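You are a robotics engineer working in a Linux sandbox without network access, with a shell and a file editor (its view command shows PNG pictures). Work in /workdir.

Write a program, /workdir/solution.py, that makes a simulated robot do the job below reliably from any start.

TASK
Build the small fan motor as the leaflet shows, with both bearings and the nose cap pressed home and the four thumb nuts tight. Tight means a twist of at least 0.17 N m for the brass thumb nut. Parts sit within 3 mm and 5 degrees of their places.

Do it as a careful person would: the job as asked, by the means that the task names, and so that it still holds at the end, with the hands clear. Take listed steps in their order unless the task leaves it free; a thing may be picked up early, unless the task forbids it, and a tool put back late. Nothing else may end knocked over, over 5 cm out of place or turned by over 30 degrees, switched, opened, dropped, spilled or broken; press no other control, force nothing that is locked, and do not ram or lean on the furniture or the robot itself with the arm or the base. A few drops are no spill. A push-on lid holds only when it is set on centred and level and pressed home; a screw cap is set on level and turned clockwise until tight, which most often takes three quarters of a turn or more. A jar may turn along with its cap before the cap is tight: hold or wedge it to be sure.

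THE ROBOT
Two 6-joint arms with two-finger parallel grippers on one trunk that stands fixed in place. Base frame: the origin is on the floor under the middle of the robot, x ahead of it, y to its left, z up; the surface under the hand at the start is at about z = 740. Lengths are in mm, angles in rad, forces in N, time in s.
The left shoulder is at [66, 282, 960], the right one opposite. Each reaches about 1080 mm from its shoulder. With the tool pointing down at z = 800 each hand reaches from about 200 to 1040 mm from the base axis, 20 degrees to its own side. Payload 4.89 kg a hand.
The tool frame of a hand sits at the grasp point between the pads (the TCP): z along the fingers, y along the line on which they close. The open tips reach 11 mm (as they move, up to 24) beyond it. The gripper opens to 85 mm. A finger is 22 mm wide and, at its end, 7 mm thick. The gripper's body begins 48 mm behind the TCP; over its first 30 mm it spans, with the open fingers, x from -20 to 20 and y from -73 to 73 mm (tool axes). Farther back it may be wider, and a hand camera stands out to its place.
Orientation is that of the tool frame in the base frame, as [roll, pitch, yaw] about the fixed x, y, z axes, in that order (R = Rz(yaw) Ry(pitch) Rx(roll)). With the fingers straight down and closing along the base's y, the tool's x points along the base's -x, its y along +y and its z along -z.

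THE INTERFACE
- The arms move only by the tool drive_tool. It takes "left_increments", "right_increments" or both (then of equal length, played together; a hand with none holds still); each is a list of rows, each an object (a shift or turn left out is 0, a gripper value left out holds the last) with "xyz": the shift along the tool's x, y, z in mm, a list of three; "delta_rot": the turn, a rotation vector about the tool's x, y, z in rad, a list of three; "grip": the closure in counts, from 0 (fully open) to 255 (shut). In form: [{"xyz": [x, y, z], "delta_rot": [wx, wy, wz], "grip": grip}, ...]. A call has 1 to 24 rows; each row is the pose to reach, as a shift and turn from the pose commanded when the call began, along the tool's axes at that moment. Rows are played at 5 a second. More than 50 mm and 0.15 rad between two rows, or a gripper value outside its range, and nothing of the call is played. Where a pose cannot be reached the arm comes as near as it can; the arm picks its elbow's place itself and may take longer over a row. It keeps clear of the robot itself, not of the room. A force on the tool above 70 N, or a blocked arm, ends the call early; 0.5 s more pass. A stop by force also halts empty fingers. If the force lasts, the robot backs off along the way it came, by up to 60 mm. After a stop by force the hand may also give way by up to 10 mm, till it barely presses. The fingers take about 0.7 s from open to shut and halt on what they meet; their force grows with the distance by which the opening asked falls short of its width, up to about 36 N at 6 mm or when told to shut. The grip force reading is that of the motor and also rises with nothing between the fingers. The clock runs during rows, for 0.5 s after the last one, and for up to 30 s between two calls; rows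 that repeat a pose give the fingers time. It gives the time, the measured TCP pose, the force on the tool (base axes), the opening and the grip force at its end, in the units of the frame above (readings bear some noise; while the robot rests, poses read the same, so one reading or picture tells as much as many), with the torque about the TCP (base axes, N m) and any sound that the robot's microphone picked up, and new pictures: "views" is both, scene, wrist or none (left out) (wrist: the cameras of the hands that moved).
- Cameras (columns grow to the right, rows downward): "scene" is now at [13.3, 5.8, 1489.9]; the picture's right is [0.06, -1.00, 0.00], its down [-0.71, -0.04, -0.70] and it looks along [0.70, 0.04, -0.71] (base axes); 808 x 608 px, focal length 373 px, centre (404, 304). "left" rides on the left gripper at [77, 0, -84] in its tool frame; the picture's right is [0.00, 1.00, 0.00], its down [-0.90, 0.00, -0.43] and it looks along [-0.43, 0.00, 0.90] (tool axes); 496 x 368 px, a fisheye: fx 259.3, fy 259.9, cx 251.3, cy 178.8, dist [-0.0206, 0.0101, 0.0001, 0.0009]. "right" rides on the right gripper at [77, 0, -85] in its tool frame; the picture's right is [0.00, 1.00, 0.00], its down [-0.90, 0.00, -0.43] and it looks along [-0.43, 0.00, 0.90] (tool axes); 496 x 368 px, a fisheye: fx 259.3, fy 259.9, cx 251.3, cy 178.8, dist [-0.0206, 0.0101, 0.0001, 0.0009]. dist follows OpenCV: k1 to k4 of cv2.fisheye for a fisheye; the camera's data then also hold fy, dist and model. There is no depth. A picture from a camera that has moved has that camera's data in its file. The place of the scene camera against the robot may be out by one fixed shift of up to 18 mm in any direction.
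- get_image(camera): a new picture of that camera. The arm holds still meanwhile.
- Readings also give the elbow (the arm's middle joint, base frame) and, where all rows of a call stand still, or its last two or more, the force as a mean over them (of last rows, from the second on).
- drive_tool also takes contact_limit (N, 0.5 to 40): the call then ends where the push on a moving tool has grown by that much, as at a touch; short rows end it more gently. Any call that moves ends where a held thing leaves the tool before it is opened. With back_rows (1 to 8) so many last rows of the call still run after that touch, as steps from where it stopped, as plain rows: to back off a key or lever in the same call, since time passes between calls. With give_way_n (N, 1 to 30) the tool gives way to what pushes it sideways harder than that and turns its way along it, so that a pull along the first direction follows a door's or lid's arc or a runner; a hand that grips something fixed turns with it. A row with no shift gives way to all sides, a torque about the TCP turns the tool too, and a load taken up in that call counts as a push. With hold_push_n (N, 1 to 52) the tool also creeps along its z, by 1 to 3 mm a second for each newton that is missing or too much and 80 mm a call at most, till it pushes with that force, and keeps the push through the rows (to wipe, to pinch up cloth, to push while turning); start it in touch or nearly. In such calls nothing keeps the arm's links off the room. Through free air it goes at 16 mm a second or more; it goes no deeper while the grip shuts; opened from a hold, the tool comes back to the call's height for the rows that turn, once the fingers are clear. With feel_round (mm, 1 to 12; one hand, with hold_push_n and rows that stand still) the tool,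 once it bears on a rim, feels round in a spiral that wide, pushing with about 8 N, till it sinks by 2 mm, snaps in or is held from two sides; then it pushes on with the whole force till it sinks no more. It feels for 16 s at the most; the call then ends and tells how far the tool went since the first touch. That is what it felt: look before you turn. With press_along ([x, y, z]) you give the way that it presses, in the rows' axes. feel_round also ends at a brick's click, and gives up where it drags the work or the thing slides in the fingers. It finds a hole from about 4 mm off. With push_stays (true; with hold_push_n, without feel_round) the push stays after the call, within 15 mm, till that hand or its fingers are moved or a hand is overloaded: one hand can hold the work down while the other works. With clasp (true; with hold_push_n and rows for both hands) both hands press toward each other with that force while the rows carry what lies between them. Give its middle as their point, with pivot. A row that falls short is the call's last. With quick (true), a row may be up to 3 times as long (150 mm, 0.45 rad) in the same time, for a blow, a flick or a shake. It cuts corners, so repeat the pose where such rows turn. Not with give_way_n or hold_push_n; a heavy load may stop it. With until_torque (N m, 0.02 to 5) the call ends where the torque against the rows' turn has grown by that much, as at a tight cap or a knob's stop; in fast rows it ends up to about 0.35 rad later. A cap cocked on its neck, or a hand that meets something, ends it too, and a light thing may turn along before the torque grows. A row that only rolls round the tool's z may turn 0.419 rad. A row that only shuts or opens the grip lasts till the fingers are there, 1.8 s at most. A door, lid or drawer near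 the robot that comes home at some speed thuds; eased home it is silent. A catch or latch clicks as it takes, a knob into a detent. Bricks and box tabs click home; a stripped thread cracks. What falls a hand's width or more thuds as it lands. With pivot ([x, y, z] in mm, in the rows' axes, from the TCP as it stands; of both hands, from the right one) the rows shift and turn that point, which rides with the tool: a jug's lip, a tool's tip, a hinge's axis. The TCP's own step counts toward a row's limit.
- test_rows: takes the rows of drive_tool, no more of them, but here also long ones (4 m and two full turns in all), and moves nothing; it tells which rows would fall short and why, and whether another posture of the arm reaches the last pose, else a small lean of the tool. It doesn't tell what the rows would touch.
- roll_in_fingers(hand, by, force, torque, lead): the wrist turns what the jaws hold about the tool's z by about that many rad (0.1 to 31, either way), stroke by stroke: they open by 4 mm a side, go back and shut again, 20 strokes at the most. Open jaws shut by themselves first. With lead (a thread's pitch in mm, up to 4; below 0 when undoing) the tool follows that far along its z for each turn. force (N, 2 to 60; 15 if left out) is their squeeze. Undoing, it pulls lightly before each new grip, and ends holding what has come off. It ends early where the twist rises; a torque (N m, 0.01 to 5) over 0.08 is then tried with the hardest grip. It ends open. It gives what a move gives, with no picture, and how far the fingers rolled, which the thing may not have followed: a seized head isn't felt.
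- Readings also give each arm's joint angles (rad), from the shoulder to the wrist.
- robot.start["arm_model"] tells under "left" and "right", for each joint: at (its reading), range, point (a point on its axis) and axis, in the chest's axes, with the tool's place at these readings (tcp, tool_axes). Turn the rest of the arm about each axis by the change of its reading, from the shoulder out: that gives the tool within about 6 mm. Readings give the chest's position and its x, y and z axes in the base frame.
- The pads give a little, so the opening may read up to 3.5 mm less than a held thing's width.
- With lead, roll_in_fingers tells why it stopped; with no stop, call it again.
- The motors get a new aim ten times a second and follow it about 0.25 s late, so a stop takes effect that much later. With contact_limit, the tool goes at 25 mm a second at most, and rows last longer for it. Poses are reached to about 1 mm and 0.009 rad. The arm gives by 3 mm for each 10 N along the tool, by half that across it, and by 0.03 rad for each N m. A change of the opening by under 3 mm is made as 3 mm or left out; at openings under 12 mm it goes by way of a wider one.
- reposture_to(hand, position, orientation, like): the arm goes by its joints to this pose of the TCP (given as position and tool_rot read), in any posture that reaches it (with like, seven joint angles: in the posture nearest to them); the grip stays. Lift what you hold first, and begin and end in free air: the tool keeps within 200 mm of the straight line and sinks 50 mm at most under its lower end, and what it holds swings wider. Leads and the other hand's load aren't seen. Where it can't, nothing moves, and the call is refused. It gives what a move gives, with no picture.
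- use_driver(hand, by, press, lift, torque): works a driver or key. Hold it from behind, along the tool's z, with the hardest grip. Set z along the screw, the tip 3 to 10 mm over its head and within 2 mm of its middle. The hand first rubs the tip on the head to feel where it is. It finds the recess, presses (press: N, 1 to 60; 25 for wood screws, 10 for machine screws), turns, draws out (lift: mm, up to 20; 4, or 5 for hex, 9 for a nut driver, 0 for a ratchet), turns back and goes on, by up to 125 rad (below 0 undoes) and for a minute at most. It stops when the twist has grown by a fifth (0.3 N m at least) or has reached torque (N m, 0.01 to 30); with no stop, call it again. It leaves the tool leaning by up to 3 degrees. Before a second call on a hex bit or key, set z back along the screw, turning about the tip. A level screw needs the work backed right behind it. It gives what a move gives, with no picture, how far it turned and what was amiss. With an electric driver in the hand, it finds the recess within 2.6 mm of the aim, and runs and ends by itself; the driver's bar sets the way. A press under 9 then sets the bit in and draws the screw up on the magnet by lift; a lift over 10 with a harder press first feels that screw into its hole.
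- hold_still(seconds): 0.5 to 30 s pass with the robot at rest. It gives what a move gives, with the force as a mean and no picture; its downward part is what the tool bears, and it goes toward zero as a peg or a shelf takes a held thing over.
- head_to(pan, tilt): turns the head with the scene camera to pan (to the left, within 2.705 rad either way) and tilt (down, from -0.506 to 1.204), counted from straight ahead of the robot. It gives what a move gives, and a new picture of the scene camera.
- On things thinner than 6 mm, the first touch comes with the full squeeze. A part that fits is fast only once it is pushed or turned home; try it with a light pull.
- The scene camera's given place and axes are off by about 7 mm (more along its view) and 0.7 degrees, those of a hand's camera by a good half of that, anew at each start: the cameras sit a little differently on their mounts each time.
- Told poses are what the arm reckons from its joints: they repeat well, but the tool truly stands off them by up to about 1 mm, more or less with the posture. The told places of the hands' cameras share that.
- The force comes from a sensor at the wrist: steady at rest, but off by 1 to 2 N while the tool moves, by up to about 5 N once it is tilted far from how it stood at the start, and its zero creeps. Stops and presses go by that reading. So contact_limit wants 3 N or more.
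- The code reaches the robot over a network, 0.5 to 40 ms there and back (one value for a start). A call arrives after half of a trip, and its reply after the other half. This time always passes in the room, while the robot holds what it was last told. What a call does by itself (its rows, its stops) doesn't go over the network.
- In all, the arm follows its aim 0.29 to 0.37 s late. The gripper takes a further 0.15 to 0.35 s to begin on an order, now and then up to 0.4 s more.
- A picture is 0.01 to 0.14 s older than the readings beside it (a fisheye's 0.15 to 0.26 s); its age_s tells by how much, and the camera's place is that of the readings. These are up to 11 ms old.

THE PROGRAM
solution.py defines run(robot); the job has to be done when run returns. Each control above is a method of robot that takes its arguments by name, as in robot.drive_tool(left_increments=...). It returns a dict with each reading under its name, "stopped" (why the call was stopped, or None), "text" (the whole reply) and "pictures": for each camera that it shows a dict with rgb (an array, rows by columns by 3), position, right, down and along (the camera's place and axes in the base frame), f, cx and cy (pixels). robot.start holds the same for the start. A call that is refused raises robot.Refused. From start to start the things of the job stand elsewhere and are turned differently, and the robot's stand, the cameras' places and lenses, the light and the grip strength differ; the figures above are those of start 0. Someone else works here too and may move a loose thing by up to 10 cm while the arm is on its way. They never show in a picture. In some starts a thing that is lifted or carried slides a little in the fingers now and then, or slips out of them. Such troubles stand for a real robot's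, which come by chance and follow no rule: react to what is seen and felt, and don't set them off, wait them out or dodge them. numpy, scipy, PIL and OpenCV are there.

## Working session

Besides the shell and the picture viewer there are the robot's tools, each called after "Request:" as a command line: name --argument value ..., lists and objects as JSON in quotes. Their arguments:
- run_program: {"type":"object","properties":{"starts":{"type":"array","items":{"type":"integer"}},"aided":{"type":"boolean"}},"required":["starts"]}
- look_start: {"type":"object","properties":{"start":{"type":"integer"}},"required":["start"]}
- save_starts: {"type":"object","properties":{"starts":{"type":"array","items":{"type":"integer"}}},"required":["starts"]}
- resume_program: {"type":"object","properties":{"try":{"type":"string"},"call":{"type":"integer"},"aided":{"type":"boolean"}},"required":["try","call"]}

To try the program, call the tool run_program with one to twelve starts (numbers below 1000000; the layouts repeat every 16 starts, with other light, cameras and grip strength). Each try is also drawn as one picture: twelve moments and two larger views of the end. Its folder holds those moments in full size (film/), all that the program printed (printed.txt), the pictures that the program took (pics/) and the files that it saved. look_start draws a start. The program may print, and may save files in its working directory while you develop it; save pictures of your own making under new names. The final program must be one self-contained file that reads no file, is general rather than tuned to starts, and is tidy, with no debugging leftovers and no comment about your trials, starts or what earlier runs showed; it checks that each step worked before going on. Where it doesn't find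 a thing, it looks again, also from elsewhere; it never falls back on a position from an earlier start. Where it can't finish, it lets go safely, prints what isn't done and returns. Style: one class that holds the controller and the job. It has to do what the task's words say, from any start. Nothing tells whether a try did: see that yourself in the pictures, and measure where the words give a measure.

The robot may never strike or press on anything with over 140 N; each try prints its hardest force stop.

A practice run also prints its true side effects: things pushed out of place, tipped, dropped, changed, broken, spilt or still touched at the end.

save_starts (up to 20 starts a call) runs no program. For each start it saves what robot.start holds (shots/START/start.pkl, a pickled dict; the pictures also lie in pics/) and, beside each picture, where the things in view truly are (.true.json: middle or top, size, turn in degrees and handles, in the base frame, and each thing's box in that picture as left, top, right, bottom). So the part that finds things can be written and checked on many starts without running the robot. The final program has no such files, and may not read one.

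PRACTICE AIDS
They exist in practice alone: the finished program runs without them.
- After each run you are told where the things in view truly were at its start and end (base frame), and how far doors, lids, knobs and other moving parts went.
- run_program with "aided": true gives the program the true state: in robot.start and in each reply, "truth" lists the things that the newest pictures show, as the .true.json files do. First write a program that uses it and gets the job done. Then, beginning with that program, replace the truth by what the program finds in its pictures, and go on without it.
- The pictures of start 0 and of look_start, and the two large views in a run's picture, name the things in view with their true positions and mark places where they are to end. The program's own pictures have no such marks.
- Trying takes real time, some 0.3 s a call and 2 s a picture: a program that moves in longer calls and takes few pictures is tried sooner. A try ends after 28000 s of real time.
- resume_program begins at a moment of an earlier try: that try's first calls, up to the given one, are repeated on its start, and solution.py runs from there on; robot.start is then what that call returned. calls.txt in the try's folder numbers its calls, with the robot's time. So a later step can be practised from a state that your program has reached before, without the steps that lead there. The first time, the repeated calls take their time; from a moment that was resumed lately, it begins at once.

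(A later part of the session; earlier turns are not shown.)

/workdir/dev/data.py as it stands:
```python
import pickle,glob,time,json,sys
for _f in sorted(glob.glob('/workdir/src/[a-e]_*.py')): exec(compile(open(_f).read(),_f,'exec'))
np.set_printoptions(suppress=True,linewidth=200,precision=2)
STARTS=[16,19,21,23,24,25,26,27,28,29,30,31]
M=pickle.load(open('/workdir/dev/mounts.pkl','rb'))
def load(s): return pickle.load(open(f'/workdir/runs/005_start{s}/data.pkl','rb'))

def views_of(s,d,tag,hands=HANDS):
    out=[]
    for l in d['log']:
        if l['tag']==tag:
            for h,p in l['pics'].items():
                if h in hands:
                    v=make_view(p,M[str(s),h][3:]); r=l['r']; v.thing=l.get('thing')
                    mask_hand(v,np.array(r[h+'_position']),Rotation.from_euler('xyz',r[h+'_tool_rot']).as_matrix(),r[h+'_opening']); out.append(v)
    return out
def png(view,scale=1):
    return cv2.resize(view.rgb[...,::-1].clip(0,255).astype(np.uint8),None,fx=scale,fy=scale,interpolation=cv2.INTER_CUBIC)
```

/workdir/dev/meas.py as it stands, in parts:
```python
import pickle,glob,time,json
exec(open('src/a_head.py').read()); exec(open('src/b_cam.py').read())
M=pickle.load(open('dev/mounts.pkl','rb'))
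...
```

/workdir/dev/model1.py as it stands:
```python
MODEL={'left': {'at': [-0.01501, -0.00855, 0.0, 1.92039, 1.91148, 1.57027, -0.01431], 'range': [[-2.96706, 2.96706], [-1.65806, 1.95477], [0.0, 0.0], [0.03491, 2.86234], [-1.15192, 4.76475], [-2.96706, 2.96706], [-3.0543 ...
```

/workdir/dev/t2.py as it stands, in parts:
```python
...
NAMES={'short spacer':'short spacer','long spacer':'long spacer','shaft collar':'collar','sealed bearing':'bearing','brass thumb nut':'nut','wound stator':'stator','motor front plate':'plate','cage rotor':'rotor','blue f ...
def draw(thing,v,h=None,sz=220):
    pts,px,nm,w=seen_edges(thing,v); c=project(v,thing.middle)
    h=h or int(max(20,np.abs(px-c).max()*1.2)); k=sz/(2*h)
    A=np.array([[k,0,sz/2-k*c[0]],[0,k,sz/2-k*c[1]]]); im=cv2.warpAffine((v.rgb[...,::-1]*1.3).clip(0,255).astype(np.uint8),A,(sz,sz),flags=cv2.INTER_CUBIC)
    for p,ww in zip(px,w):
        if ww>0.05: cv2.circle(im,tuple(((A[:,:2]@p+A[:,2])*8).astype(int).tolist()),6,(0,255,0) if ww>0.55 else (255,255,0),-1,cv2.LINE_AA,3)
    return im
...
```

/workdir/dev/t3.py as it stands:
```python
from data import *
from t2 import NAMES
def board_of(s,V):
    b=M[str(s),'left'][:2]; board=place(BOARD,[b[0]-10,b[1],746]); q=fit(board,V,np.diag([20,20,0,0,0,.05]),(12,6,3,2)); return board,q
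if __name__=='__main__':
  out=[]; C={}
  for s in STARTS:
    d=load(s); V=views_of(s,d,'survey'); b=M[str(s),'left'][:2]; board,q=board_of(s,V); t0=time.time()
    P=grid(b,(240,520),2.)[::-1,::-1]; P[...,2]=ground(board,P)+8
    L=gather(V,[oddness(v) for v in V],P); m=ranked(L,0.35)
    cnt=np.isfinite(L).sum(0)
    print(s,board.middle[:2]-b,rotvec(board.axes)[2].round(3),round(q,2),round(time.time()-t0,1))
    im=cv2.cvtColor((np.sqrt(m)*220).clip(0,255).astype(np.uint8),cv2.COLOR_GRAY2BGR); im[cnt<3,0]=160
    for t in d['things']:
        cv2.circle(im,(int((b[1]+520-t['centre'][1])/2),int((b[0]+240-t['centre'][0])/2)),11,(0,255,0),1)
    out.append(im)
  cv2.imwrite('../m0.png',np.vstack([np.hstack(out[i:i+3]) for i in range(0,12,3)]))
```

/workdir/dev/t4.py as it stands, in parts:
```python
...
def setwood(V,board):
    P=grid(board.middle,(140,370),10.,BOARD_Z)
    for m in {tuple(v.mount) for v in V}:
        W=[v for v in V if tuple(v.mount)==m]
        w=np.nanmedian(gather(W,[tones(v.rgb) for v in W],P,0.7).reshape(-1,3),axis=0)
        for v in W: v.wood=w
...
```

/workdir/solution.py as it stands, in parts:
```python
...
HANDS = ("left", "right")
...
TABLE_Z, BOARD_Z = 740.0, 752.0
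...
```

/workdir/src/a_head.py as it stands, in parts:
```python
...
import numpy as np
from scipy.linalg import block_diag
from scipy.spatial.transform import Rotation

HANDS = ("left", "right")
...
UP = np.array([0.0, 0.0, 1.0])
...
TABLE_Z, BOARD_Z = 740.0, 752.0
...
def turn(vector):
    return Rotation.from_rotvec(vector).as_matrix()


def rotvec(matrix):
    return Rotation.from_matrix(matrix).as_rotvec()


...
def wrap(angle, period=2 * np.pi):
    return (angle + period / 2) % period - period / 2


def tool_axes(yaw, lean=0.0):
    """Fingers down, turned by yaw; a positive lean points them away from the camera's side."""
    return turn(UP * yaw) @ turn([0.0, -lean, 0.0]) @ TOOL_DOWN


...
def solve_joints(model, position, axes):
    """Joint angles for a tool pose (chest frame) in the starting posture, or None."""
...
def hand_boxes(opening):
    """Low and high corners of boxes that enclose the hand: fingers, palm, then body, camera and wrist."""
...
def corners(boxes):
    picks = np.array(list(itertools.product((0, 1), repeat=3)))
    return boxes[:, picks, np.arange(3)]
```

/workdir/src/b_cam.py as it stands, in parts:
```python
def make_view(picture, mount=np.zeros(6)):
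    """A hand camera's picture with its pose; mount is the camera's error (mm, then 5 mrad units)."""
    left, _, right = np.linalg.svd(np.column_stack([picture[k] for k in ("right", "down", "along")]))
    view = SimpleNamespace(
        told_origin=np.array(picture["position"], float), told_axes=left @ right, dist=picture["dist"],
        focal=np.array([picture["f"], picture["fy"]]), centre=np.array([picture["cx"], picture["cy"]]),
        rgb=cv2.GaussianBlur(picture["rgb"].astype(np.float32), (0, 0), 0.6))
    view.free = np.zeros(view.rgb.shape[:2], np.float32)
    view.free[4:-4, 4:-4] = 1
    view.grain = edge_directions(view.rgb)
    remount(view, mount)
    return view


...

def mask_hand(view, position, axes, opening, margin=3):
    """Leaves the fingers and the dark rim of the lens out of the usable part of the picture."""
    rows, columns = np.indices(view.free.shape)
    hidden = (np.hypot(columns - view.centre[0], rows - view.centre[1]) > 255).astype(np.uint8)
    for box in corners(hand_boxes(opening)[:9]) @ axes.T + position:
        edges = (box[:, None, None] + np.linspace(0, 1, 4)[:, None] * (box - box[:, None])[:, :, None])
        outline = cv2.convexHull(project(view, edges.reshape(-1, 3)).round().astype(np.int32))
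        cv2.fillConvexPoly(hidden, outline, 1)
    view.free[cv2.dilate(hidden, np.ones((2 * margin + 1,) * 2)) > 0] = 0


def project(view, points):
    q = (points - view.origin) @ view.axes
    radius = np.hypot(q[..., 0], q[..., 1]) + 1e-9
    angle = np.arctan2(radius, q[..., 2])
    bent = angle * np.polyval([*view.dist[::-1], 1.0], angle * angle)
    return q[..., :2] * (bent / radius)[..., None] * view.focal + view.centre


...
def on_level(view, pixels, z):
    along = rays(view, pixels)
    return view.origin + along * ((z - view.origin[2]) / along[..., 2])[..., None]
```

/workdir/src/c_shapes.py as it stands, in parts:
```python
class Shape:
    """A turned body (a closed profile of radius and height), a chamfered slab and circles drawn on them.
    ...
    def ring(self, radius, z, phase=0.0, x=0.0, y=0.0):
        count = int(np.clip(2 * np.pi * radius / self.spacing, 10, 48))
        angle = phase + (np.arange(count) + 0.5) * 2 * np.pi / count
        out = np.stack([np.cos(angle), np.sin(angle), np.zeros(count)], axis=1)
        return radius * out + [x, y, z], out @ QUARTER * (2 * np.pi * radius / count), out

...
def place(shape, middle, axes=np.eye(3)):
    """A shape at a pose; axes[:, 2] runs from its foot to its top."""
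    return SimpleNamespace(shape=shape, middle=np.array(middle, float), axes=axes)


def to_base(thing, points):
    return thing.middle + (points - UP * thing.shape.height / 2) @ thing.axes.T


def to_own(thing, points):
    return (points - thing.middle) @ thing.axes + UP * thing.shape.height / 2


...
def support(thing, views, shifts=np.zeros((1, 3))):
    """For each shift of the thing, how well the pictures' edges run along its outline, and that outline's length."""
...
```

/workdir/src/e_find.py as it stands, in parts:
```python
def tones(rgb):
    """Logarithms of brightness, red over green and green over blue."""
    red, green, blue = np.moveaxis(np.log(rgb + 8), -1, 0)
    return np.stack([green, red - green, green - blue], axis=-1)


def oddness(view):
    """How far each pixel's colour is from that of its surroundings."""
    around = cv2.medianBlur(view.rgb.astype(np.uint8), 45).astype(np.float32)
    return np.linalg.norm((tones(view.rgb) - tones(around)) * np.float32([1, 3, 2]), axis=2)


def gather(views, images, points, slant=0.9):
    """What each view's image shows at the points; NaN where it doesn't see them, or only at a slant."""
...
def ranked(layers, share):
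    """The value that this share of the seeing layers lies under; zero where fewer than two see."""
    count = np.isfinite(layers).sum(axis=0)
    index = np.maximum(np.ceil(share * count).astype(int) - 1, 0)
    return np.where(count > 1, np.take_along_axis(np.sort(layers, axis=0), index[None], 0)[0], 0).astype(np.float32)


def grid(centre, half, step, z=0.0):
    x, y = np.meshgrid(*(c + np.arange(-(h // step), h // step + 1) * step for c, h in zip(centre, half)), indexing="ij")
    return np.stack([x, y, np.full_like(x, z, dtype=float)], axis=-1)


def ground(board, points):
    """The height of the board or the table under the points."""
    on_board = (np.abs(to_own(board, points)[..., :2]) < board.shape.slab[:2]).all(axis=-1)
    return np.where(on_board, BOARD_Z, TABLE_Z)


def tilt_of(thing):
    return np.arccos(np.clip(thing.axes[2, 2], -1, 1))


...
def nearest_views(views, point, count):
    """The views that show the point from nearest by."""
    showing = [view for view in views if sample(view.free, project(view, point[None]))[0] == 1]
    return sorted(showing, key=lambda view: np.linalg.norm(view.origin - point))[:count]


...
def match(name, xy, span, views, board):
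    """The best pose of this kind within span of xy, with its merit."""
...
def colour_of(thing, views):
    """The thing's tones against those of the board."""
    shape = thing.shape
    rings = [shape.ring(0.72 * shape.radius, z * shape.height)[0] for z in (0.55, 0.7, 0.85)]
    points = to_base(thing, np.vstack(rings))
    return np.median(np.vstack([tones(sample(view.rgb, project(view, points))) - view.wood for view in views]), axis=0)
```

View /workdir/m0.png

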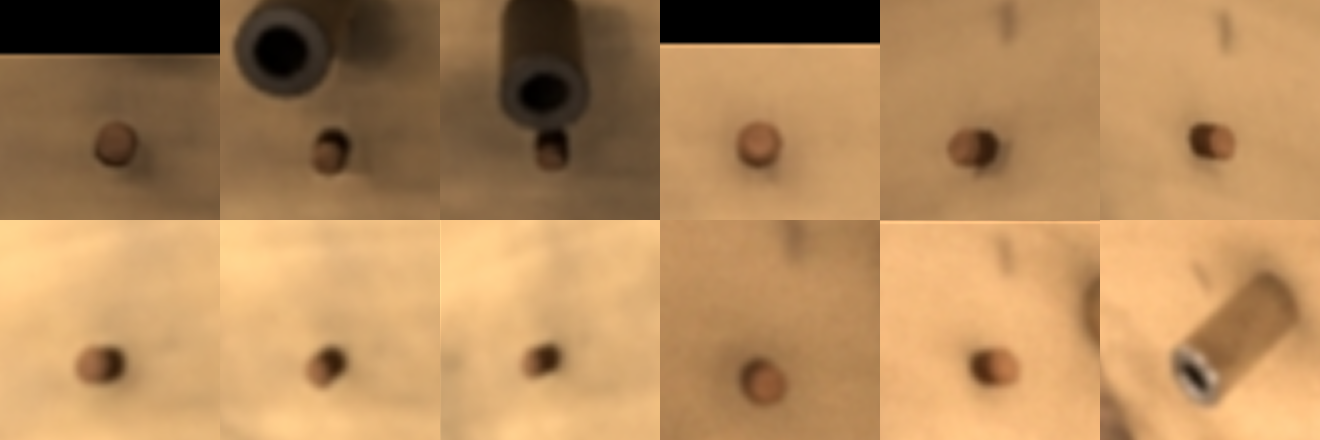

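```bash
cd /workdir
python3 - <<'E'
import re
p='src/a_head.py'; s=open(p).read()
s=s.replace("from scipy.linalg import block_diag\n","from scipy.linalg import block_diag\nfrom scipy.ndimage import maximum_filter\n")
open(p,'w').write(s)

p='src/b_cam.py'; s=open(p).read()
old=s[s.index("def mask_hand"):s.index("def project")]
new='''def hide(view, points, margin=3):
    """Leaves the hull of these points out of the usable part of the picture."""
    hidden = np.zeros(view.free.shape, np.uint8)
    cv2.fillConvexPoly(hidden, cv2.convexHull(project(view, points).round().astype(np.int32)), 1)
    view.free[cv2.dilate(hidden, np.ones((2 * margin + 1,) * 2)) > 0] = 0


def mask_hand(view, position, axes, opening):
    for box in corners(hand_boxes(opening)[:9]) @ axes.T + position:
        hide(view, (box[:, None, None] + np.linspace(0, 1, 4)[:, None] * (box - box[:, None])[:, :, None]).reshape(-1, 3))


'''
s=s.replace(old,new)
s=s.replace('''    view.free[4:-4, 4:-4] = 1
''','''    rows, columns = np.indices(view.free.shape)
    view.free[4:-4, 4:-4] = (np.hypot(columns - view.centre[0], rows - view.centre[1]) < 252)[4:-4, 4:-4]
''')
open(p,'w').write(s)
E
cat > src/d_parts.py <<'E'


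def kind(colour, shape, width, tip, two_ended=False, turns=0, blob=None):
    """width is that between the fingers and tip their ends' height over the foot; turns is its symmetry.

    A large part is looked for as a blob of its colour: (height over the ground, size).
    """
    return SimpleNamespace(colour=colour, shape=shape, width=width, tip=tip, two_ended=two_ended, turns=turns, blob=blob)


def sleeve(radius, height, *circles):
    marks = [(0, 0, r, z, side) for r in circles for z, side in ((0, -1), (height, 1))]
    return Shape([(0, 0), (radius, 0), (radius, height), (0, height)], marks=marks)


def block(length, width, height, **look):
    return Shape([(0, 0), (0, height)], (length / 2, width / 2, 0, 0, height), **look)


def holes(x, y, radius, z):
    return [(a, b, radius, z, 1) for a, b in ((x, y), (-y, x), (-x, -y), (y, -x))]


NUT = Shape([(0, 0), (6, 0), (6, 11), (10.1, 11), (10.1, 23.4), (9.5, 24), (0, 24)],
            marks=[(0, 0, 3.3, 0, -1), (0, 0, 3.1, 24, 1)])
CAP = Shape([(0, 0), (11, 0), (11, 15), (9.8, 19), (7, 21.7), (3.5, 22.8), (0, 23)], marks=[(0, 0, 5.2, 0, -1)])
ROTOR = Shape([(0, 0), (5, 0), (5, 9), (6.8, 9), (6.8, 11), (18, 11), (18, 14), (20.3, 14), (20.3, 34), (18, 34),
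               (18, 36.8), (6.8, 36.8), (6.8, 71), (4.9, 71), (4.9, 126.5), (0, 126.5)], spacing=3)
STATOR = Shape([(21.4, 10.5), (23, 10.5), (23, 5), (26, 0), (31, 0), (34.5, 5), (34.5, 32), (33, 35.5), (29, 37),
                (25, 35.5), (23, 32), (23, 26.5), (21.4, 26.5)], (39.7, 39.7, 5.9, 10.5, 26.5), holes(31, 31, 3.5, 26.5), 3.5)
PLATE = Shape([(8.2, 0), (18.8, 0), (18.8, 17.7), (15.7, 17.7), (15.7, 11), (8.2, 11)], (39.7, 39.7, 5.8, 0, 6),
              holes(31, 31, 3.5, 6) + holes(28, 0, 5.5, 6), 3.5)
FAN_HUB = Shape([(0, 0), (1, 0), (1, 22), (0, 22)], marks=[(0, 0, 5.4, 22, 1), (0, 0, 15.8, 22, 1)])
FAN_SWEEP = Shape([(0, 0), (16, 0), (64, 2), (64, 16), (16, 14), (16, 22), (0, 22)])
KINDS = {
    "bearing": kind("orange", sleeve(14.8, 9, 5.5, 7.75, 12.37), 30, 3, True),
    "short spacer": kind("black", sleeve(6.4, 22, 3.5), 13, 12, True),
    "long spacer": kind("steel", sleeve(6.3, 28, 3.6), 13, 15, True),
    "collar": kind("brass", sleeve(8.7, 14, 5.6), 17.8, 4, True),
    "nut": kind("brass", NUT, 20.7, 14),
    "cap": kind("black", CAP, 22, 5),
    "rotor": kind("grey", ROTOR, 10, 95, blob=(36, 9)),
    "stator": kind("copper", STATOR, 80, 11, True, 4, (33, 20)),
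    "plate": kind("grey", PLATE, 80, 1, False, 4, (6, 20)),
    "fan": kind("blue", FAN_HUB, 32, 15, False, 5, (12, 26)),
}
# Bounds of brightness, red over green and green over blue (logarithms), counted from the board's wood.
COLOURS = {
    "orange": ((-1.2, 0.12, -0.2), (0.5, 1.2, 1.2)),
    "copper": ((-1.5, 0.2, -0.1), (0.5, 1.2, 1.2)),
    "brass": ((-1.6, -0.25, 0.2), (0.7, 0.35, 3.0)),
    "black": ((-9.0, -0.4, -0.6), (-0.9, 0.08, 0.1)),
    "steel": ((-1.1, -0.25, -0.35), (0.5, 0.02, -0.04)),
    "grey": ((-0.9, -0.3, -0.35), (1.0, -0.07, -0.16)),
    "blue": ((-1.5, -2.0, -2.0), (1.0, -0.2, -0.5)),
}
GREEN = np.array([1.0, -1.0, 0.0])
BASE = Shape([(0, 0), (0, 10)], (59.6, 59.6, 0, 5.4, 10), spacing=4, crease=0, tint=GREEN)
BARE_BASE = Shape(BASE.profile, BASE.slab, [(0, 0, 19.2, 22.7, 1), (0, 0, 15.05, 22.7, 1)], 4, 0, GREEN)
BOARD = block(310, 780, 12, spacing=10, crease=1)
FIXTURES = [(block(42, 42, 9), 85, 160)] + [(sleeve(4, 9), x, y) for x in (-60, -120) for y in (-335, -270, 270, 335)]
LEAFLET = block(297, 420, 1, spacing=10, crease=0)
LEAFLET_SLOPE = 1.29
E
python3 - <<'E'
p='/workdir/src/e_find.py'; s=open(p).read()
s=s.replace('''def oddness(view):''','''def likeness(shades, colour):
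    low, high = np.float32(COLOURS[colour])
    beyond = np.maximum(0, np.maximum(low - shades, shades - high)) / np.float32([0.3, 0.04, 0.06])
    return np.exp(-(beyond ** 2).sum(axis=-1))


def greenness(rgb):
    rgb = rgb.astype(np.float32) + 4
    return np.log(rgb[..., 1] / np.maximum(rgb[..., 0], rgb[..., 2]))


def largest_patch(mask):
    """The mask's largest connected piece; small gaps are bridged."""
    _, labels = cv2.connectedComponents(cv2.morphologyEx(mask.astype(np.uint8), cv2.MORPH_CLOSE, np.ones((5, 5))))
    return mask & (labels == np.bincount(labels[mask], minlength=1).argmax())


def oddness(view):''')
s=s.replace('''def grid(centre''','''def colour_map(views, colour, points, share=0.5, slant=0.9):
    return ranked(gather(views, [likeness(tones(view.rgb) - view.wood, colour) for view in views], points, slant), share)


def grid(centre''')
s+='''

def fan_axes(fan, views):
    """The fan's axes, turned so that a blade points along their -y."""
    points = np.vstack([fan.shape.ring(radius, 9)[0] for radius in (40, 46, 52)])
    blue = colour_map(views, "blue", to_base(fan, points))
    blade = np.angle((blue * np.exp(5j * np.arctan2(points[:, 1], points[:, 0]))).sum()) / 5
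    return fan.axes @ turn(UP * wrap(blade + np.pi / 2, 2 * np.pi / 5))


def identify(names, xy, span, views, board):
    """Whichever of these kinds best explains what lies at xy; colour counts in its merit."""
    things = [match(name, xy, span, views, board) for name in names]
    for thing in things:
        if not KINDS[thing.name].blob:
            thing.merit *= likeness(colour_of(thing, views), KINDS[thing.name].colour)
        if thing.name == "fan":
            thing.axes = fan_axes(thing, views)
    return max(things, key=lambda thing: thing.merit)


def bulk(thing):
    """The shape that the thing takes up; a fan's blades count as a disc."""
    return FAN_SWEEP if thing.shape is FAN_HUB else thing.shape


def apart(one, other):
    return np.linalg.norm((one.middle - other.middle)[:2])


def detect(views, board, points, allowed):
    """All parts that the views show on a 2 mm grid of ground points, where it is allowed."""
    def peaks(heat, floor, cells):
        best = (heat == maximum_filter(heat, cells)) & (heat > floor) & allowed
        return points[best][np.argsort(-heat[best])]

    def consider(names, point, span):
        near = nearest_views(views, point, 4)
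        if len(near) > 1:
            guesses.append(identify(names, point, span, near, board))

    def keep(floor):
        for thing in sorted(guesses, key=lambda thing: -thing.merit):
            if thing.merit > floor and all(apart(thing, other) > 0.8 * (bulk(thing).radius + bulk(other).radius) + 3
                                           for other in things):
                things.append(thing)
        guesses.clear()

    things, guesses = [], []
    for name, part in KINDS.items():
        if part.blob:
            heat = colour_map(views, part.colour, points + UP * part.blob[0]) * allowed
            for point in peaks(cv2.GaussianBlur(heat, (0, 0), part.blob[1] / 2), 0.15, 25)[:3]:
                consider([name], point, 14)
    keep(0.35)
    heat = ranked(gather(views, [oddness(view) for view in views], points + UP * 8), 0.35)
    heat = cv2.GaussianBlur(heat, (0, 0), 1.8) - cv2.medianBlur(np.uint8(np.clip(100 * heat, 0, 255)), 25) / 100
    for point in peaks(heat, 0.12, 9):
        if all(np.linalg.norm((point - thing.middle)[:2]) > 0.8 * bulk(thing).reach for thing in things):
            consider([name for name, part in KINDS.items() if not part.blob], point, 9)
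    keep(0.25)
    return things


def find_leaflet(views, board):
    """The leaflet that stands behind the board, or None."""
    points = grid(board.middle[:2] + [270, 0], (110, 520), 2.0, TABLE_Z)
    paper = largest_patch(colour_map(views, "grey", points, 0.5, 1.2) > 0.5)
    if paper.sum() < 300:
        return None
    hull = cv2.approxPolyDP(cv2.convexHull(np.float32(points[paper][:, :2])), 5, True)[:, 0]
    runs = np.roll(hull, -1, axis=0) - hull
    foot = runs[:, 1].argmin()
    axes = turn(UP * np.arctan2(runs[foot, 0], -runs[foot, 1])) @ turn([0, -LEAFLET_SLOPE, 0])
    leaflet = place(LEAFLET, np.r_[hull[foot] + runs[foot] / 2, TABLE_Z] + axes[:, 0] * LEAFLET.slab[0], axes)
    fit(leaflet, views, np.diag([10, 40, 0, 0, 0.02, 0.05]), (30, 16, 8, 4, 2))
    return leaflet
'''
open(p,'w').write(s)
E
cd dev; cat > t11.py <<'E'
from data import *
from t2 import NAMES
from t3 import board_of
from t4 import setwood
L=pickle.load(open('layouts.pkl','rb'))
for s in STARTS[int(sys.argv[1])::2]:
    d=load(s); V=views_of(s,d,'survey'); b=M[str(s),'left'][:2]; board,q=board_of(s,V); t0=time.time(); setwood(V,board)
    lf=find_leaflet(V,board); 
    P=grid(b,(230,510),2.); P[...,2]=ground(board,P)
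    ok=(np.abs(P[...,:2]-b).max(axis=-1)>66)&(P[...,0]>b[0]-208)
    if lf: 
        own=to_own(lf,P); ok&=(own[...,2]>4)|(abs(own[...,1])>215)
    for sh,x,y in FIXTURES[:1]: ok&=np.abs(P[...,:2]-board.middle[:2]-[x,y]).max(axis=-1)>0
    T=detect(V,board,P,ok)
    txt=f'== {s} {time.time()-t0:.0f}s leaflet {(to_base(lf,np.array([-148.5,0,0]))-np.r_[b,0]).round()} {rotvec(lf.axes@turn([0,1.29,0])).round(2)} {support(lf,V)[0][0]/support(lf,V)[1]:.2f}\n' if lf else 'no leaflet\n'
    for n in KINDS:
        txt+=' '+n+':'
        for t in sorted([t for t in T if t.name==n],key=lambda t:-t.merit)[:6]:
            tr=[u for u in L[s%16] if NAMES.get(u['name'])==n and np.hypot(*(t.middle-u['centre'])[:2])<8]
            txt+=' %.2f'%t.merit+('' if tr else '?(%d,%d t%d)'%(*(t.middle[:2]-b),np.degrees(tilt_of(t))))
            if n=='fan' and tr: txt+=' yaw %.1f/%.0f'%(np.degrees(rotvec(t.axes)[2]),tr[0]['yaw'])
    print(txt,flush=True)
E
(python3 t11.py 0 > o0.txt 2>&1 &  python3 t11.py 1 > o1.txt 2>&1; wait); cat o0.txt o1.txt
```

```text
== 16 62s leaflet [208. -60. 742.] [0.   0.06 0.18] 0.73
 bearing: 0.85 0.69 0.32?(58,160 t87) short spacer: 0.80 0.78 0.78 0.72 0.28?(-175,230 t89) long spacer: 0.70 0.69 0.67 0.56 0.32?(-111,-178 t94) 0.32?(236,-208 t86) collar: 0.76 nut: 0.75?(-102,-402 t0) 0.75?(-20,-257 t0) 0.73 0.68?(-203,-362 t179) cap: 0.66?(161,-339 t95) rotor: 0.62 stator: 0.71 plate: 0.81 fan: 0.44 yaw -6.1/-170
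== 21 57s leaflet [215. -67. 742.] [-0.01  0.04 -0.32] 0.57
 bearing: 0.84 0.80 0.41?(57,169 t82) 0.35?(66,142 t82) short spacer: 0.79 0.76 0.76 0.58 long spacer: 0.70 0.68 0.54 0.44 0.35?(-51,-161 t89) 0.31?(-42,-205 t83) collar: 0.76 nut: 0.78?(-152,-347 t0) 0.76 0.76 0.70 cap: 0.56?(198,-287 t92) rotor: 0.56 stator: 0.72 plate: 0.83 fan: 0.48 yaw 0.8/-90
== 24 53s leaflet [223. -11. 740.] [ 0.    0.01 -0.03] 0.88
 bearing: 0.83 0.50 0.31?(78,143 t86) 0.30?(79,178 t101) short spacer: 0.74 0.71 0.70 0.48 long spacer: 0.72 0.72 0.70 0.69 0.35?(-102,-20 t0) 0.33?(-126,-200 t87) collar: 0.75 nut: 0.78?(-113,-407 t0) 0.78?(-17,-316 t0) 0.77 0.73 cap: 0.64?(156,-292 t0) rotor: 0.58 stator: 0.68 plate: 0.83 fan: 0.52 yaw 0.8/-90
== 26 59s leaflet [216.  14. 740.] [ 0.    0.01 -0.14] 0.91
 bearing: 0.63 0.59 0.37?(68,142 t84) short spacer: 0.79 0.77 0.76 0.66 long spacer: 0.72 0.69 0.67 0.66 0.30?(-110,-143 t94) 0.29?(-179,-126 t95) collar: 0.75 nut: 0.76?(-96,-431 t0) 0.76 0.75?(-23,-219 t0) 0.75?(101,-343 t0) cap: 0.78?(131,-45 t0) rotor: 0.62 stator: 0.69 plate: 0.84 fan: 0.49 yaw 0.6/-90
== 28 56s leaflet [205.  32. 740.] [0.   0.01 0.06] 0.80
 bearing: 0.83 0.79 0.40?(57,152 t84) short spacer: 0.78 0.78 0.75 0.73 long spacer: 0.68 0.62 0.61 0.42 0.31?(-58,-222 t85) 0.30?(190,76 t92) collar: 0.78 nut: 0.78 0.77?(-43,-333 t0) 0.75 0.70?(-171,-39 t0) cap: 0.68?(215,-337 t89) rotor: 0.54 stator: 0.72 plate: 0.77 fan: 0.47 yaw 1.2/-90
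== 30 67s leaflet [217. -11. 741.] [-0.    0.02 -0.1 ] 0.76
 bearing: 0.88 0.79 0.44?(57,153 t86) short spacer: 0.78 0.72 0.69 0.60 long spacer: 0.73 0.71 0.71 0.64 0.34?(-12,-402 t94) 0.32?(-134,-167 t87) collar: 0.79 nut: 0.78?(-36,-428 t0) 0.75 0.75?(60,-269 t0) 0.69 cap: 0.83?(-15,-282 t0) 0.27?(-18,400 t80) 0.26?(-176,352 t91) rotor: stator: 0.70 plate: 0.83 fan: 0.51 yaw 18.7/0
== 19 58s leaflet [210. -98. 741.] [-0.    0.03 -0.09] 0.93
 bearing: 0.85 0.74 0.52?(57,158 t93) 0.31?(77,177 t97) short spacer: 0.77 0.74 0.68 0.63 long spacer: 0.70 0.70 0.65 0.55 0.32?(-120,-131 t92) 0.31?(-122,-173 t85) collar: 0.62 nut: 0.77 0.77?(-33,-431 t0) 0.73?(-87,-292 t0) 0.71 cap: 0.46?(166,-273 t85) 0.29?(-178,333 t79) rotor: 0.61 stator: 0.71 plate: 0.81 fan: 0.48 yaw 1.1/-90
== 23 47s leaflet [228.  -2. 741.] [-0.    0.02 -0.22] 0.81
 bearing: 0.85 0.73 0.42?(58,152 t87) 0.33?(69,178 t100) short spacer: 0.78 0.76 0.73 0.71 long spacer: 0.70 0.68 0.63 0.41 0.35?(-55,-185 t78) 0.31?(-122,-185 t78) collar: 0.75 0.44?(181,-154 t0) nut: 0.75?(126,-341 t0) 0.75?(-6,-288 t0) 0.74?(-8,-382 t0) cap: 0.82?(-123,-228 t0) 0.26?(-174,133 t95) rotor: 0.61 stator: 0.70 plate: 0.82 fan: 0.50 yaw 0.7/-90
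== 25 58s leaflet [229.  25. 741.] [0.   0.03 0.13] 0.77
 bearing: 0.80 0.53 0.43?(59,153 t87) short spacer: 0.78 0.78 0.68 0.50 long spacer: 0.69 0.67 0.66 0.64 0.31?(-4,-403 t101) 0.29?(-139,130 t0) collar: 0.79 nut: 0.74?(76,-407 t0) 0.73 0.73?(90,-288 t0) 0.67 cap: 0.82?(15,-260 t0) rotor: stator: 0.71 plate: 0.79 fan: 0.51 yaw 22.5/4
== 27 60s leaflet [221.  72. 742.] [-0.    0.04 -0.15] 0.88
 bearing: 0.87 0.86 0.35?(80,142 t81) 0.33?(69,178 t100) short spacer: 0.80 0.78 0.72 0.71 long spacer: 0.76 0.74 0.74 0.73 0.31?(-164,-152 t91) 0.30?(-160,-205 t85) collar: 0.77 nut: 0.79?(-60,-167 t0) 0.72?(-161,-418 t0) 0.57 0.50?(12,-442 t93) cap: 0.82?(-41,-225 t0) rotor: 0.60 stator: 0.70 plate: 0.84 fan: 0.51 yaw 1.2/-90
== 29 56s leaflet [217.  28. 741.] [0.   0.03 0.14] 0.67
 bearing: 0.83 0.79 0.36?(58,169 t88) short spacer: 0.78 0.75 0.73 0.71 long spacer: 0.68 0.67 0.67 0.65 0.29?(162,-329 t108) 0.28?(-28,401 t93) collar: 0.78 nut: 0.77?(32,-416 t0) 0.74?(-18,-368 t0) 0.73?(62,-269 t0) 0.64 cap: 0.56?(207,-115 t85) rotor: stator: 0.64 plate: 0.67 fan: 0.49 yaw 1.3/-90
== 31 58s leaflet [226.  13. 740.] [0.   0.01 0.13] 0.89
 bearing: 0.84 0.78 0.52?(56,152 t80) 0.27?(77,178 t98) short spacer: 0.79 0.79 0.71 0.70 long spacer: 0.72 0.69 0.65 0.64 0.32?(-56,-184 t77) 0.32?(-56,-134 t93) collar: 0.72 nut: 0.76 0.76?(-138,-371 t0) 0.75 0.56?(152,-213 t0) cap: 0.82?(-88,-234 t0) rotor: 0.59 stator: 0.69 plate: 0.83 fan: 0.50 yaw 0.9/-90
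```

```bash
cd /workdir/dev; sed -i 's/LEAFLET_SLOPE = 1.29/LEAFLET_SLOPE = 1.27/' ../src/d_parts.py; cat > t12.py <<'E'
from data import *
from t2 import NAMES,draw
from t3 import board_of
from t4 import setwood
out=[]
for s in (30,25,29,16,28):
    d=load(s); V=views_of(s,d,'survey'); b=M[str(s),'left'][:2]; board,q=board_of(s,V); setwood(V,board)
    t=[t for t in d['things'] if 'rotor' in t['name']][0]
    P=grid(t['centre'][:2],(40,40),2.,752+36)
    h=cv2.GaussianBlur(colour_map(V,'grey',P),(0,0),4.5); W=nearest_views(V,np.array(t['centre'],float),4)
    h2=cv2.GaussianBlur(colour_map(V,'steel',P),(0,0),4.5)
    h3=cv2.GaussianBlur(colour_map(V,'grey',P,0.7,0.7),(0,0),4.5)
    m=match('rotor',np.array(t['centre'],float)+[5,5,0],14,W,board)
    print(s,h.max(),h2.max(),h3.max(),P[h==h.max()]-t['centre'],m.merit,m.middle-t['centre'])
    out.append(np.vstack([draw(m,v,sz=180) for v in W]))
cv2.imwrite('../m0.png',np.hstack(out))
E
python3 t12.py
```

```text
30 0.6968542 0.9798452 0.87795967 [[ -2.  -4. -27.]] 0.6298797233512569 [-0.37  0.74  0.25]
25 0.7210717 0.9919351 0.88549554 [[  0.   2. -27.]] 0.6226924885387702 [-0.11  1.25  0.25]
29 0.74560004 0.98091 0.85347277 [[ -2.  -4. -27.]] 0.5809871686530426 [-0.53 -1.1   0.25]
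16 0.68918484 0.9760354 0.8695553 [[ -4.   4. -27.]] 0.607347273628651 [0.53 0.14 0.25]
28 0.78004384 0.96780515 0.9306889 [[ -2.   6. -27.]] 0.5391959885408222 [0.26 0.53 0.25]Traceback (most recent call last):
  File "/workdir/dev/t12.py", line 16, in <module>
    cv2.imwrite('../m0.png',np.hstack(out))
                            ~~~~~~~~~^^^^^
    return _nx.concatenate(arrs, 1, dtype=dtype, casting=casting)
           ~~~~~~~~~~~~~~~^^^^^^^^^^^^^^^^^^^^^^^^^^^^^^^^^^^^^^^
ValueError: all the input array dimensions except for the concatenation axis must match exactly, but along dimension 0, the array at index 0 has size 720 and the array at index 1 has size 540
```

View /workdir/m0.png

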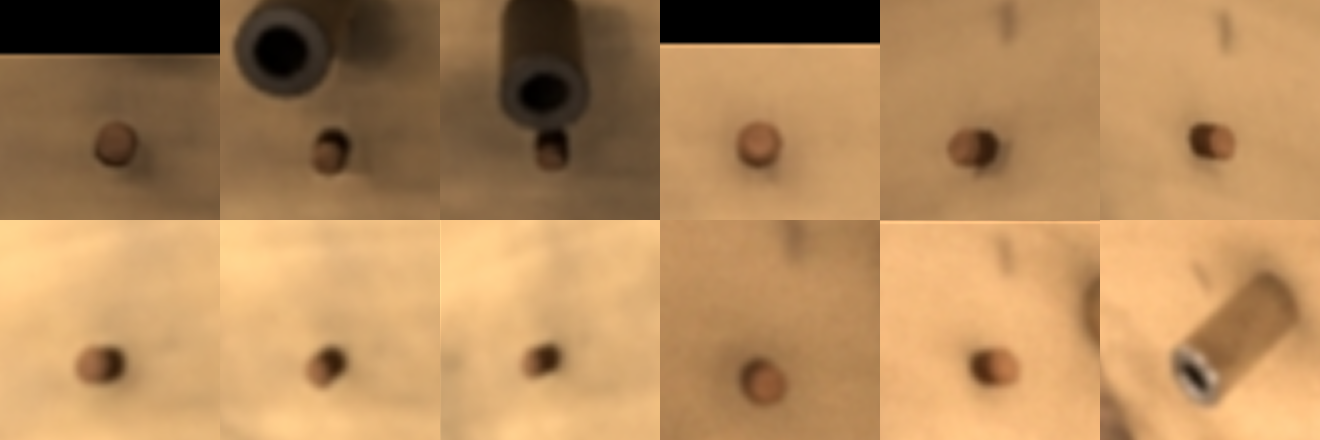

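```bash
cd /workdir/dev; python3 - <<'E'
p='/workdir/src/e_find.py'; s=open(p).read()
old=s[s.index("def detect("):s.index("def find_leaflet")]
new='''def detect(views, board, points, allowed, known):
    """The parts that the views show on a 2 mm grid of ground points, where allowed and clear of known things."""
    def vacant(point, radius=0.0):
        return all(np.linalg.norm((point - thing.middle)[:2]) > 0.85 * (bulk(thing).reach + radius) + 2
                   for thing in known + found)

    def collect(names, heat, floor, cells, span, least):
        best = (heat == maximum_filter(heat, cells)) & (heat > floor) & allowed
        places = [point for point in points[best][np.argsort(-heat[best])] if vacant(point)]
        guesses = []
        for point in places[:8 * len(names) ** 2]:
            near = nearest_views(views, point, 4)
            if len(near) > 1:
                guesses.append(identify(names, point, span, near, board))
        for thing in sorted(guesses, key=lambda thing: -thing.merit):
            if thing.merit > least and vacant(thing.middle, min(thing.shape.radius, 9)):
                found.append(thing)

    found = []
    for name, part in KINDS.items():
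        if part.blob:
            heat = colour_map(views, part.colour, points + UP * part.blob[0]) * allowed
            collect([name], cv2.GaussianBlur(heat, (0, 0), part.blob[1] / 2), 0.2, 25, 14, 0.36)
    heat = ranked(gather(views, [oddness(view) for view in views], points + UP * 8), 0.35)
    heat = cv2.GaussianBlur(heat, (0, 0), 1.8) - cv2.medianBlur(np.uint8(np.clip(100 * heat, 0, 255)), 25) / 100
    collect([name for name, part in KINDS.items() if not part.blob], heat, 0.12, 9, 9, 0.25)
    return found


def green_places(picture):
    """Where the scene camera sees green patches at the base's height, the largest first."""
    green = greenness(cv2.GaussianBlur(picture["rgb"], (0, 0), 1.0)) > 0.12
    _, _, stats, centres = cv2.connectedComponentsWithStats(cv2.morphologyEx(np.uint8(green), cv2.MORPH_CLOSE, np.ones((5, 5))))
    centres = (centres[1:] - [picture["cx"], picture["cy"]])[np.argsort(-stats[1:, cv2.CC_STAT_AREA])] / picture["f"]
    along = centres @ [picture["right"], picture["down"]] + picture["along"]
    places = picture["position"] + along * (BOARD_Z + 10 - picture["position"][2]) / along[:, 2:]
    return [point for point in places if 400 < point[0] < 1100 and abs(point[1]) < 500]


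def guess_base(view, shape):
    """The base as the square round the view's largest green patch near the board's height, or None."""
    green = largest_patch((greenness(view.rgb) > 0.1) & (view.free > 0))
    if green.sum() < 500:
        return None
    centre, _, angle = cv2.minAreaRect(np.float32(on_level(view, np.argwhere(green)[:, ::-1], BOARD_Z + 10)[:, :2]))
    return place(shape, [*centre, BOARD_Z + 5], turn(UP * wrap(np.radians(angle), np.pi / 2)))


'''
s=s.replace(old,new)
s=s.replace("wrap(blade + np.pi / 2, 2 * np.pi / 5))","wrap(blade + np.pi / 2 - 0.015, 2 * np.pi / 5))")
open(p,'w').write(s)
p='/workdir/src/d_parts.py'; s=open(p).read()
a=s.index('    "rotor": kind'); b=s.index('}\n# Bounds')
s=s[:a]+'''    "fan": kind("blue", FAN_HUB, 32, 15, (15, 22), False, 5, (12, 26)),
    "stator": kind("copper", STATOR, 80, 11, (11, 26), True, 4, (33, 20)),
    "plate": kind("grey", PLATE, 80, 1, (0, 6), False, 4, (6, 20)),
    "rotor": kind("grey", ROTOR, 10, 95, (71, 126), blob=(36, 9)),
'''+s[b:]
s=s.replace("30, 3, True","30, 3, (0, 9), True").replace("13, 12, True","13, 12, (0, 22), True").replace("13, 15, True","13, 15, (0, 28), True").replace("17.8, 4, True","17.8, 4, (0, 14), True").replace("20.7, 14)","20.7, 14, (11, 23))").replace("CAP, 22, 5)","CAP, 22, 5, (0, 15))")
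a=s.index("def kind("); b=s.index("def sleeve")
s=s[:a]+'''def kind(colour, shape, width, tip, waist, two_ended=False, turns=0, blob=None):
    """The fingers take a part at this width, between the heights of its waist, with their ends at height tip.

    turns is its symmetry, if it isn't round. A large part is looked for as a blob of its colour: (height, size).
    """
    return SimpleNamespace(colour=colour, shape=shape, width=width, tip=tip, waist=waist, two_ended=two_ended,
                           turns=turns, blob=blob)


'''+s[b:]
open(p,'w').write(s)
E
cat > t13.py <<'E'
from data import *
from model1 import MODEL
for s in STARTS:
    d=load(s)
    for h in HANDS:
        V=[]
        for l in d['log']:
            if l['tag']=='cal' and h in l['pics']:
                r=l['r']; v=make_view(l['pics'][h]); mask_hand(v,np.array(r[h+'_position']),Rotation.from_euler('xyz',r[h+'_tool_rot']).as_matrix(),r[h+'_opening']); V.append(v)
        t0=time.time(); b=guess_base(V[0],BASE); g=b.middle[:2].copy()
        fit(b,V,np.diag([10,10,0,0,0,.1]),(16,12,8,4),2); b.shape=BARE_BASE
        q=fit(b,V,np.diag([3,3,0,0,0,.03]),(3,2,2),2)
        print(s,h[0],len(V),g-b.middle[:2],b.middle[:2]-d['b'][:2] if 0 else b.middle[:2],rotvec(b.axes)[2].round(4),'dM',V[0].mount-M[str(s),h][3:],round(q,2),round(time.time()-t0,1))
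for b in ((810,30),(810,-20),(760,-120),(710,-120)):
  for h in HANDS:
    o=[]
    for dx,dy,z in ((0,0,990),(0,0,945),(31,31,945),(31,-31,945),(-31,31,945),(-31,-31,945),(31,31,900),(31,-31,900)):
        q=solve_joints(MODEL[h],np.array([b[0]+dx,b[1]+dy,z-960.]),tool_axes(0)); o.append('%.2f'%q[3] if q is not None else '  - ')
    print(b,h[0],*o)
E
python3 t13.py
```

```text
16 l 6 [ 2.6  -4.76] [809.97  30.28] -0.0073 dM [ 0.32 -0.74  0.56 -0.41 -0.58  1.16] 0.95 0.1
16 r 6 [ 0.39 -0.93] [810.95  28.78] -0.0014 dM [-0.51 -0.34 -0.4  -0.34  0.38  0.07] 0.94 0.1
19 l 6 [-7.43 -1.6 ] [660.47  58.75] 0.0021 dM [ 0.44 -0.07 -0.11 -0.07 -0.15 -0.87] 0.29 0.1
19 r 6 [-9.07  3.83] [660.45  28.91] 0.0007 dM [-0.45 -0.47 -0.27 -0.44  0.37  0.01] 0.92 0.1
21 l 6 [-4.89  0.17] [ 709.97 -120.55] 0.0081 dM [-0.53 -0.72 -0.32 -0.65  0.97 -1.98] 0.95 0.1
21 r 6 [-1.42  2.09] [ 708.69 -121.66] -0.0181 dM [ 1.69  0.37 -1.02 -0.01 -2.26  3.51] 0.95 0.1
23 l 6 [ 4.83 -1.49] [710.11 -69.71] -0.0067 dM [ 0.47 -0.28 -0.12 -0.22 -0.73  1.16] 0.92 0.1
23 r 6 [-17.93   2.28] [711.41 -70.78] -0.0012 dM [-0.13 -0.33 -0.3  -0.35  0.07  0.22] 0.92 0.1
24 l 6 [-4.1   0.18] [659.66 -20.49] 0.0017 dM [-0.03 -0.15  0.17 -0.1   0.1  -0.36] 0.94 0.1
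24 r 6 [ 0.62 -0.06] [658.89 -20.08] -0.0076 dM [ 0.74 -0.08 -0.12 -0.12 -1.04  1.74] 0.95 0.1
25 l 6 [ -4.68 -12.46] [851.44 -29.45] 0.009 dM [  1.48   5.93 -33.38  -1.6   -0.82  -1.37] 0.17 0.1
25 r 6 [ 2.51 -3.84] [809.97 -19.27] 0.0027 dM [ 0.25  0.8   0.3   0.63  0.03 -0.8 ] 0.95 0.1
26 l 6 [-6.14 -0.93] [ 709.5  -119.69] -0.0066 dM [ 0.03  0.38  0.    0.27 -0.28  0.88] 0.95 0.1
26 r 6 [0.96 1.87] [ 709.36 -120.31] -0.0027 dM [ 0.07 -0.43 -0.85 -0.54 -0.31  0.91] 0.92 0.1
27 l 6 [0.92 2.73] [609.81  29.6 ] 0.0049 dM [-0.18  0.25  0.59  0.28  0.36 -0.76] 0.94 0.1
27 r 6 [-9.95  3.38] [610.34  30.21] -0.0053 dM [ 0.39 -0.14 -0.19 -0.16 -0.55  0.87] 0.95 0.1
28 l 6 [ 2.53 -0.21] [809.55  30.19] 0.0038 dM [-0.53 -0.12 -0.15 -0.14  0.55 -0.6 ] 0.94 0.1
28 r 6 [0.02 3.28] [811.13  29.66] 0.0009 dM [-0.43 -0.15 -0.3  -0.18  0.33 -0.02] 0.93 0.1
29 l 6 [-13.74  -1.99] [658.43  22.7 ] 0.0146 dM [-0.59  0.   -0.87 -0.24  1.23 -2.79] 0.28 0.1
29 r 6 [-8.08 -7.62] [650.09  12.02] -0.001 dM [ -6.18 -10.4   -4.85   0.13  -0.86   0.5 ] 0.16 0.1Traceback (most recent call last):
  File "/workdir/dev/t13.py", line 10, in <module>
    t0=time.time(); b=guess_base(V[0],BASE); g=b.middle[:2].copy()
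                                               ^^^^^^^^
AttributeError: 'NoneType' object has no attribute 'middle'
```

```bash
cd /workdir/dev; python3 - <<'E'
p='/workdir/src/e_find.py'; s=open(p).read()
old=s[s.index("def guess_base("):s.index("def find_leaflet")]
new='''def guess_base(views, near):
    """The base as the square round the largest green patch near a place, or None."""
    points = grid(near[:2], (170, 170), 2.0, BOARD_Z + 10)
    green = largest_patch(ranked(gather(views, [greenness(view.rgb) for view in views], points), 0.6) > 0.04)
    if green.sum() < 600:
        return None
    centre, _, angle = cv2.minAreaRect(np.float32(points[green][:, :2]))
    return place(BASE, [*centre, BOARD_Z + 5], turn(UP * wrap(np.radians(angle), np.pi / 2)))


'''
open(p,'w').write(s.replace(old,new))
E
cat > t13.py <<'E'
from data import *
from model1 import MODEL
for s in STARTS:
    d=load(s)
    for h in HANDS:
        V=[]
        for l in d['log']:
            if l['tag'] in('cal','survey') and h in l['pics']:
                r=l['r']; v=make_view(l['pics'][h]); mask_hand(v,np.array(r[h+'_position']),Rotation.from_euler('xyz',r[h+'_tool_rot']).as_matrix(),r[h+'_opening']); v.tag=l['tag']; V.append(v)
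        b0=M[str(s),h][:2]
        V=[v for v in V if v.tag=='cal']+nearest_views([v for v in V if v.tag=='survey'],np.r_[b0,760],2)
        G=gather(V,[greenness(v.rgb) for v in V],grid(b0,(55,55),4.,762)); G2=gather(V,[greenness(v.rgb) for v in V],grid(b0+[0,100],(55,30),4.,762))
        t0=time.time(); b=guess_base(V[:2],b0+20); g=b.middle[:2].copy()
        fit(b,V,np.diag([10,10,0,0,0,.1]),(16,12,8,4),2); b.shape=BARE_BASE
        q=fit(b,V,np.diag([3,3,0,0,0,.03]),(3,2,2),2)
        print(s,h[0],len(V),np.nanpercentile(G,[25,50]),np.nanpercentile(G2,95).round(2),g-b.middle[:2],b.middle[:2],rotvec(b.axes)[2].round(4),'dM',(V[0].mount-M[str(s),h][3:]).round(1),round(q,2))
for b in ((810,30),(810,-20),(760,-120),(710,-120)):
  for h in HANDS:
    o=[]
    for dx,dy,z in ((0,0,990),(0,0,945),(31,31,945),(31,-31,945),(-31,31,945),(-31,-31,945),(31,31,900),(31,-31,900)):
        q=solve_joints(MODEL[h],np.array([b[0]+dx,b[1]+dy,z-960.]),tool_axes(0)); o.append('%.2f'%q[3] if q is not None else '  - ')
    print(b,h[0],*o)
E
python3 t13.py
```

```text
16 l 8 [0.11 0.15] -0.15 [ 3.   -3.04] [810.04  30.31] -0.0002 dM [-0.1 -0.8  0.5 -0.5  0.1 -0.1] 0.91
16 r 8 [0.11 0.14] -0.19 [-0.01 -0.98] [810.92  28.76] -0.0024 dM [-0.1 -0.2 -0.3 -0.2  0.   0.2] 0.92
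19 l 8 [0.07 0.11] -0.24 [2. 1.] [660.57  29.74] -0.0009 dM [-0.  -0.5 -0.2 -0.4  0.  -0. ] 0.93
19 r 8 [0.09 0.12] -0.24 [-1.97  2.99] [660.43  28.91] 0.0017 dM [-0.2 -0.3 -0.2 -0.3  0.2 -0.2] 0.91
21 l 8 [0.1  0.14] -0.24 [-5.01 -2.  ] [ 709.95 -120.83] -0.0029 dM [ 0.1 -0.3 -0.3 -0.3 -0.1  0. ] 0.93
21 r 8 [0.14 0.17] -0.22 [-2.07 -0.01] [ 708.81 -121.06] 0.0028 dM [ 0.3  0.2 -0.8 -0.  -0.2 -0.1] 0.92
23 l 8 [0.1  0.13] -0.22 [4.   0.01] [710.12 -69.68] -0.0011 dM [ 0.1 -0.5 -0.1 -0.4 -0.1  0.2] 0.9
23 r 8 [0.06 0.09] -0.21 [-3.01 -0.  ] [711.43 -70.76] 0.0007 dM [-0.1 -0.3 -0.2 -0.3  0.1 -0.2] 0.92
24 l 8 [0.1  0.13] -0.23 [-2.98 -1.99] [659.67 -20.49] -0.0015 dM [ 0.4 -0.3  0.1 -0.2 -0.4  0.2] 0.92
24 r 8 [0.1  0.13] -0.24 [1.01 0.02] [658.88 -20.12] 0.0038 dM [-0.  -0.  -0.1 -0.1  0.1 -0.3] 0.94
25 l 8 [0.07 0.11] -0.28 [ 0.03 -4.98] [809.74 -19.55] 0.0009 dM [ 0.3 -0.8 -0.1 -0.7 -0.3  0.2] 0.89
25 r 8 [0.12 0.15] -0.24 [ 3.05 -2.99] [809.95 -19.26] -0.0002 dM [ 0.5  0.6  0.4  0.5 -0.3 -0.3] 0.91
26 l 8 [0.09 0.13] -0.24 [-3.95 -4.98] [ 709.54 -119.66] -0.0036 dM [-0.1  0.1  0.1  0.1 -0.1  0.4] 0.93
26 r 8 [0.14 0.17] -0.21 [-1.04  1.01] [ 709.43 -120.19] 0.0027 dM [ 0.  -0.2 -0.6 -0.3  0.  -0.1] 0.92
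27 l 8 [0.09 0.12] -0.23 [0.02 1.97] [609.86  29.66] -0.0008 dM [ 0.3  0.1  0.5  0.2 -0.3  0.3] 0.93
27 r 8 [0.07 0.1 ] -0.26 [0.   4.01] [610.32  30.2 ] 0.0005 dM [-0.2 -0.1 -0.1 -0.1  0.2 -0.1] 0.93
28 l 8 [0.12 0.16] -0.25 [2.03 0.98] [809.59  30.1 ] 0.0013 dM [-0.3 -0.1 -0.  -0.1  0.3 -0.1] 0.91
28 r 8 [0.12 0.15] -0.27 [-2.08  3.07] [811.18  29.52] -0.002 dM [ 0.3 -0.4 -0.4 -0.4 -0.4  0.4] 0.89
29 l 8 [0.05 0.09] -0.17 [-1.01  5.  ] [659.19 -20.89] -0.0024 dM [ 0.1 -0.4 -0.5 -0.4 -0.2  0.3] 0.93
29 r 8 [0.08 0.11] -0.19 [-3.02  2.99] [661.79 -19.89] 0.002 dM [-0.3 -0.8 -0.1 -0.6  0.2  0.1] 0.9
30 l 8 [0.05 0.09] -0.26 [0.04 4.99] [809.75  30.51] -0.0003 dM [ 0.3 -0.4  0.3 -0.2 -0.3  0.1] 0.91
30 r 8 [0.09 0.12] -0.23 [0.04 0.02] [810.07  31.19] 0.0008 dM [ 0.  -0.8  0.2 -0.6 -0.   0.2] 0.9
31 l 8 [0.11 0.15] -0.23 [ 5.01 -1.01] [ 760.11 -120.11] 0.0006 dM [ 0.1 -0.3  0.3 -0.2 -0.1 -0. ] 0.92
31 r 8 [0.11 0.14] -0.24 [-3.06  3.02] [ 759.98 -120.3 ] 0.0011 dM [ 0.2 -0.2 -0.4 -0.3 -0.2  0. ] 0.93
(810, 30) l 0.58 0.69 0.58 0.27 0.94 0.77 0.68 0.43
(810, 30) r 0.24 0.44   -  0.29 0.53 0.78   -  0.44
(810, -20) l 0.32 0.49 0.36   -  0.81 0.58 0.49   - 
(810, -20) r 0.54 0.66 0.17 0.55 0.74 0.92 0.37 0.64
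(760, -120) l   -  0.32 0.21   -  0.72 0.38 0.39   - 
(760, -120) r 1.06 1.14 0.95 1.06 1.20 1.31 1.01 1.12
(710, -120) l 0.58 0.69 0.66 0.25 0.95 0.71 0.74 0.41
(710, -120) r 1.26 1.33 1.16 1.26 1.38 1.47 1.22 1.32
```

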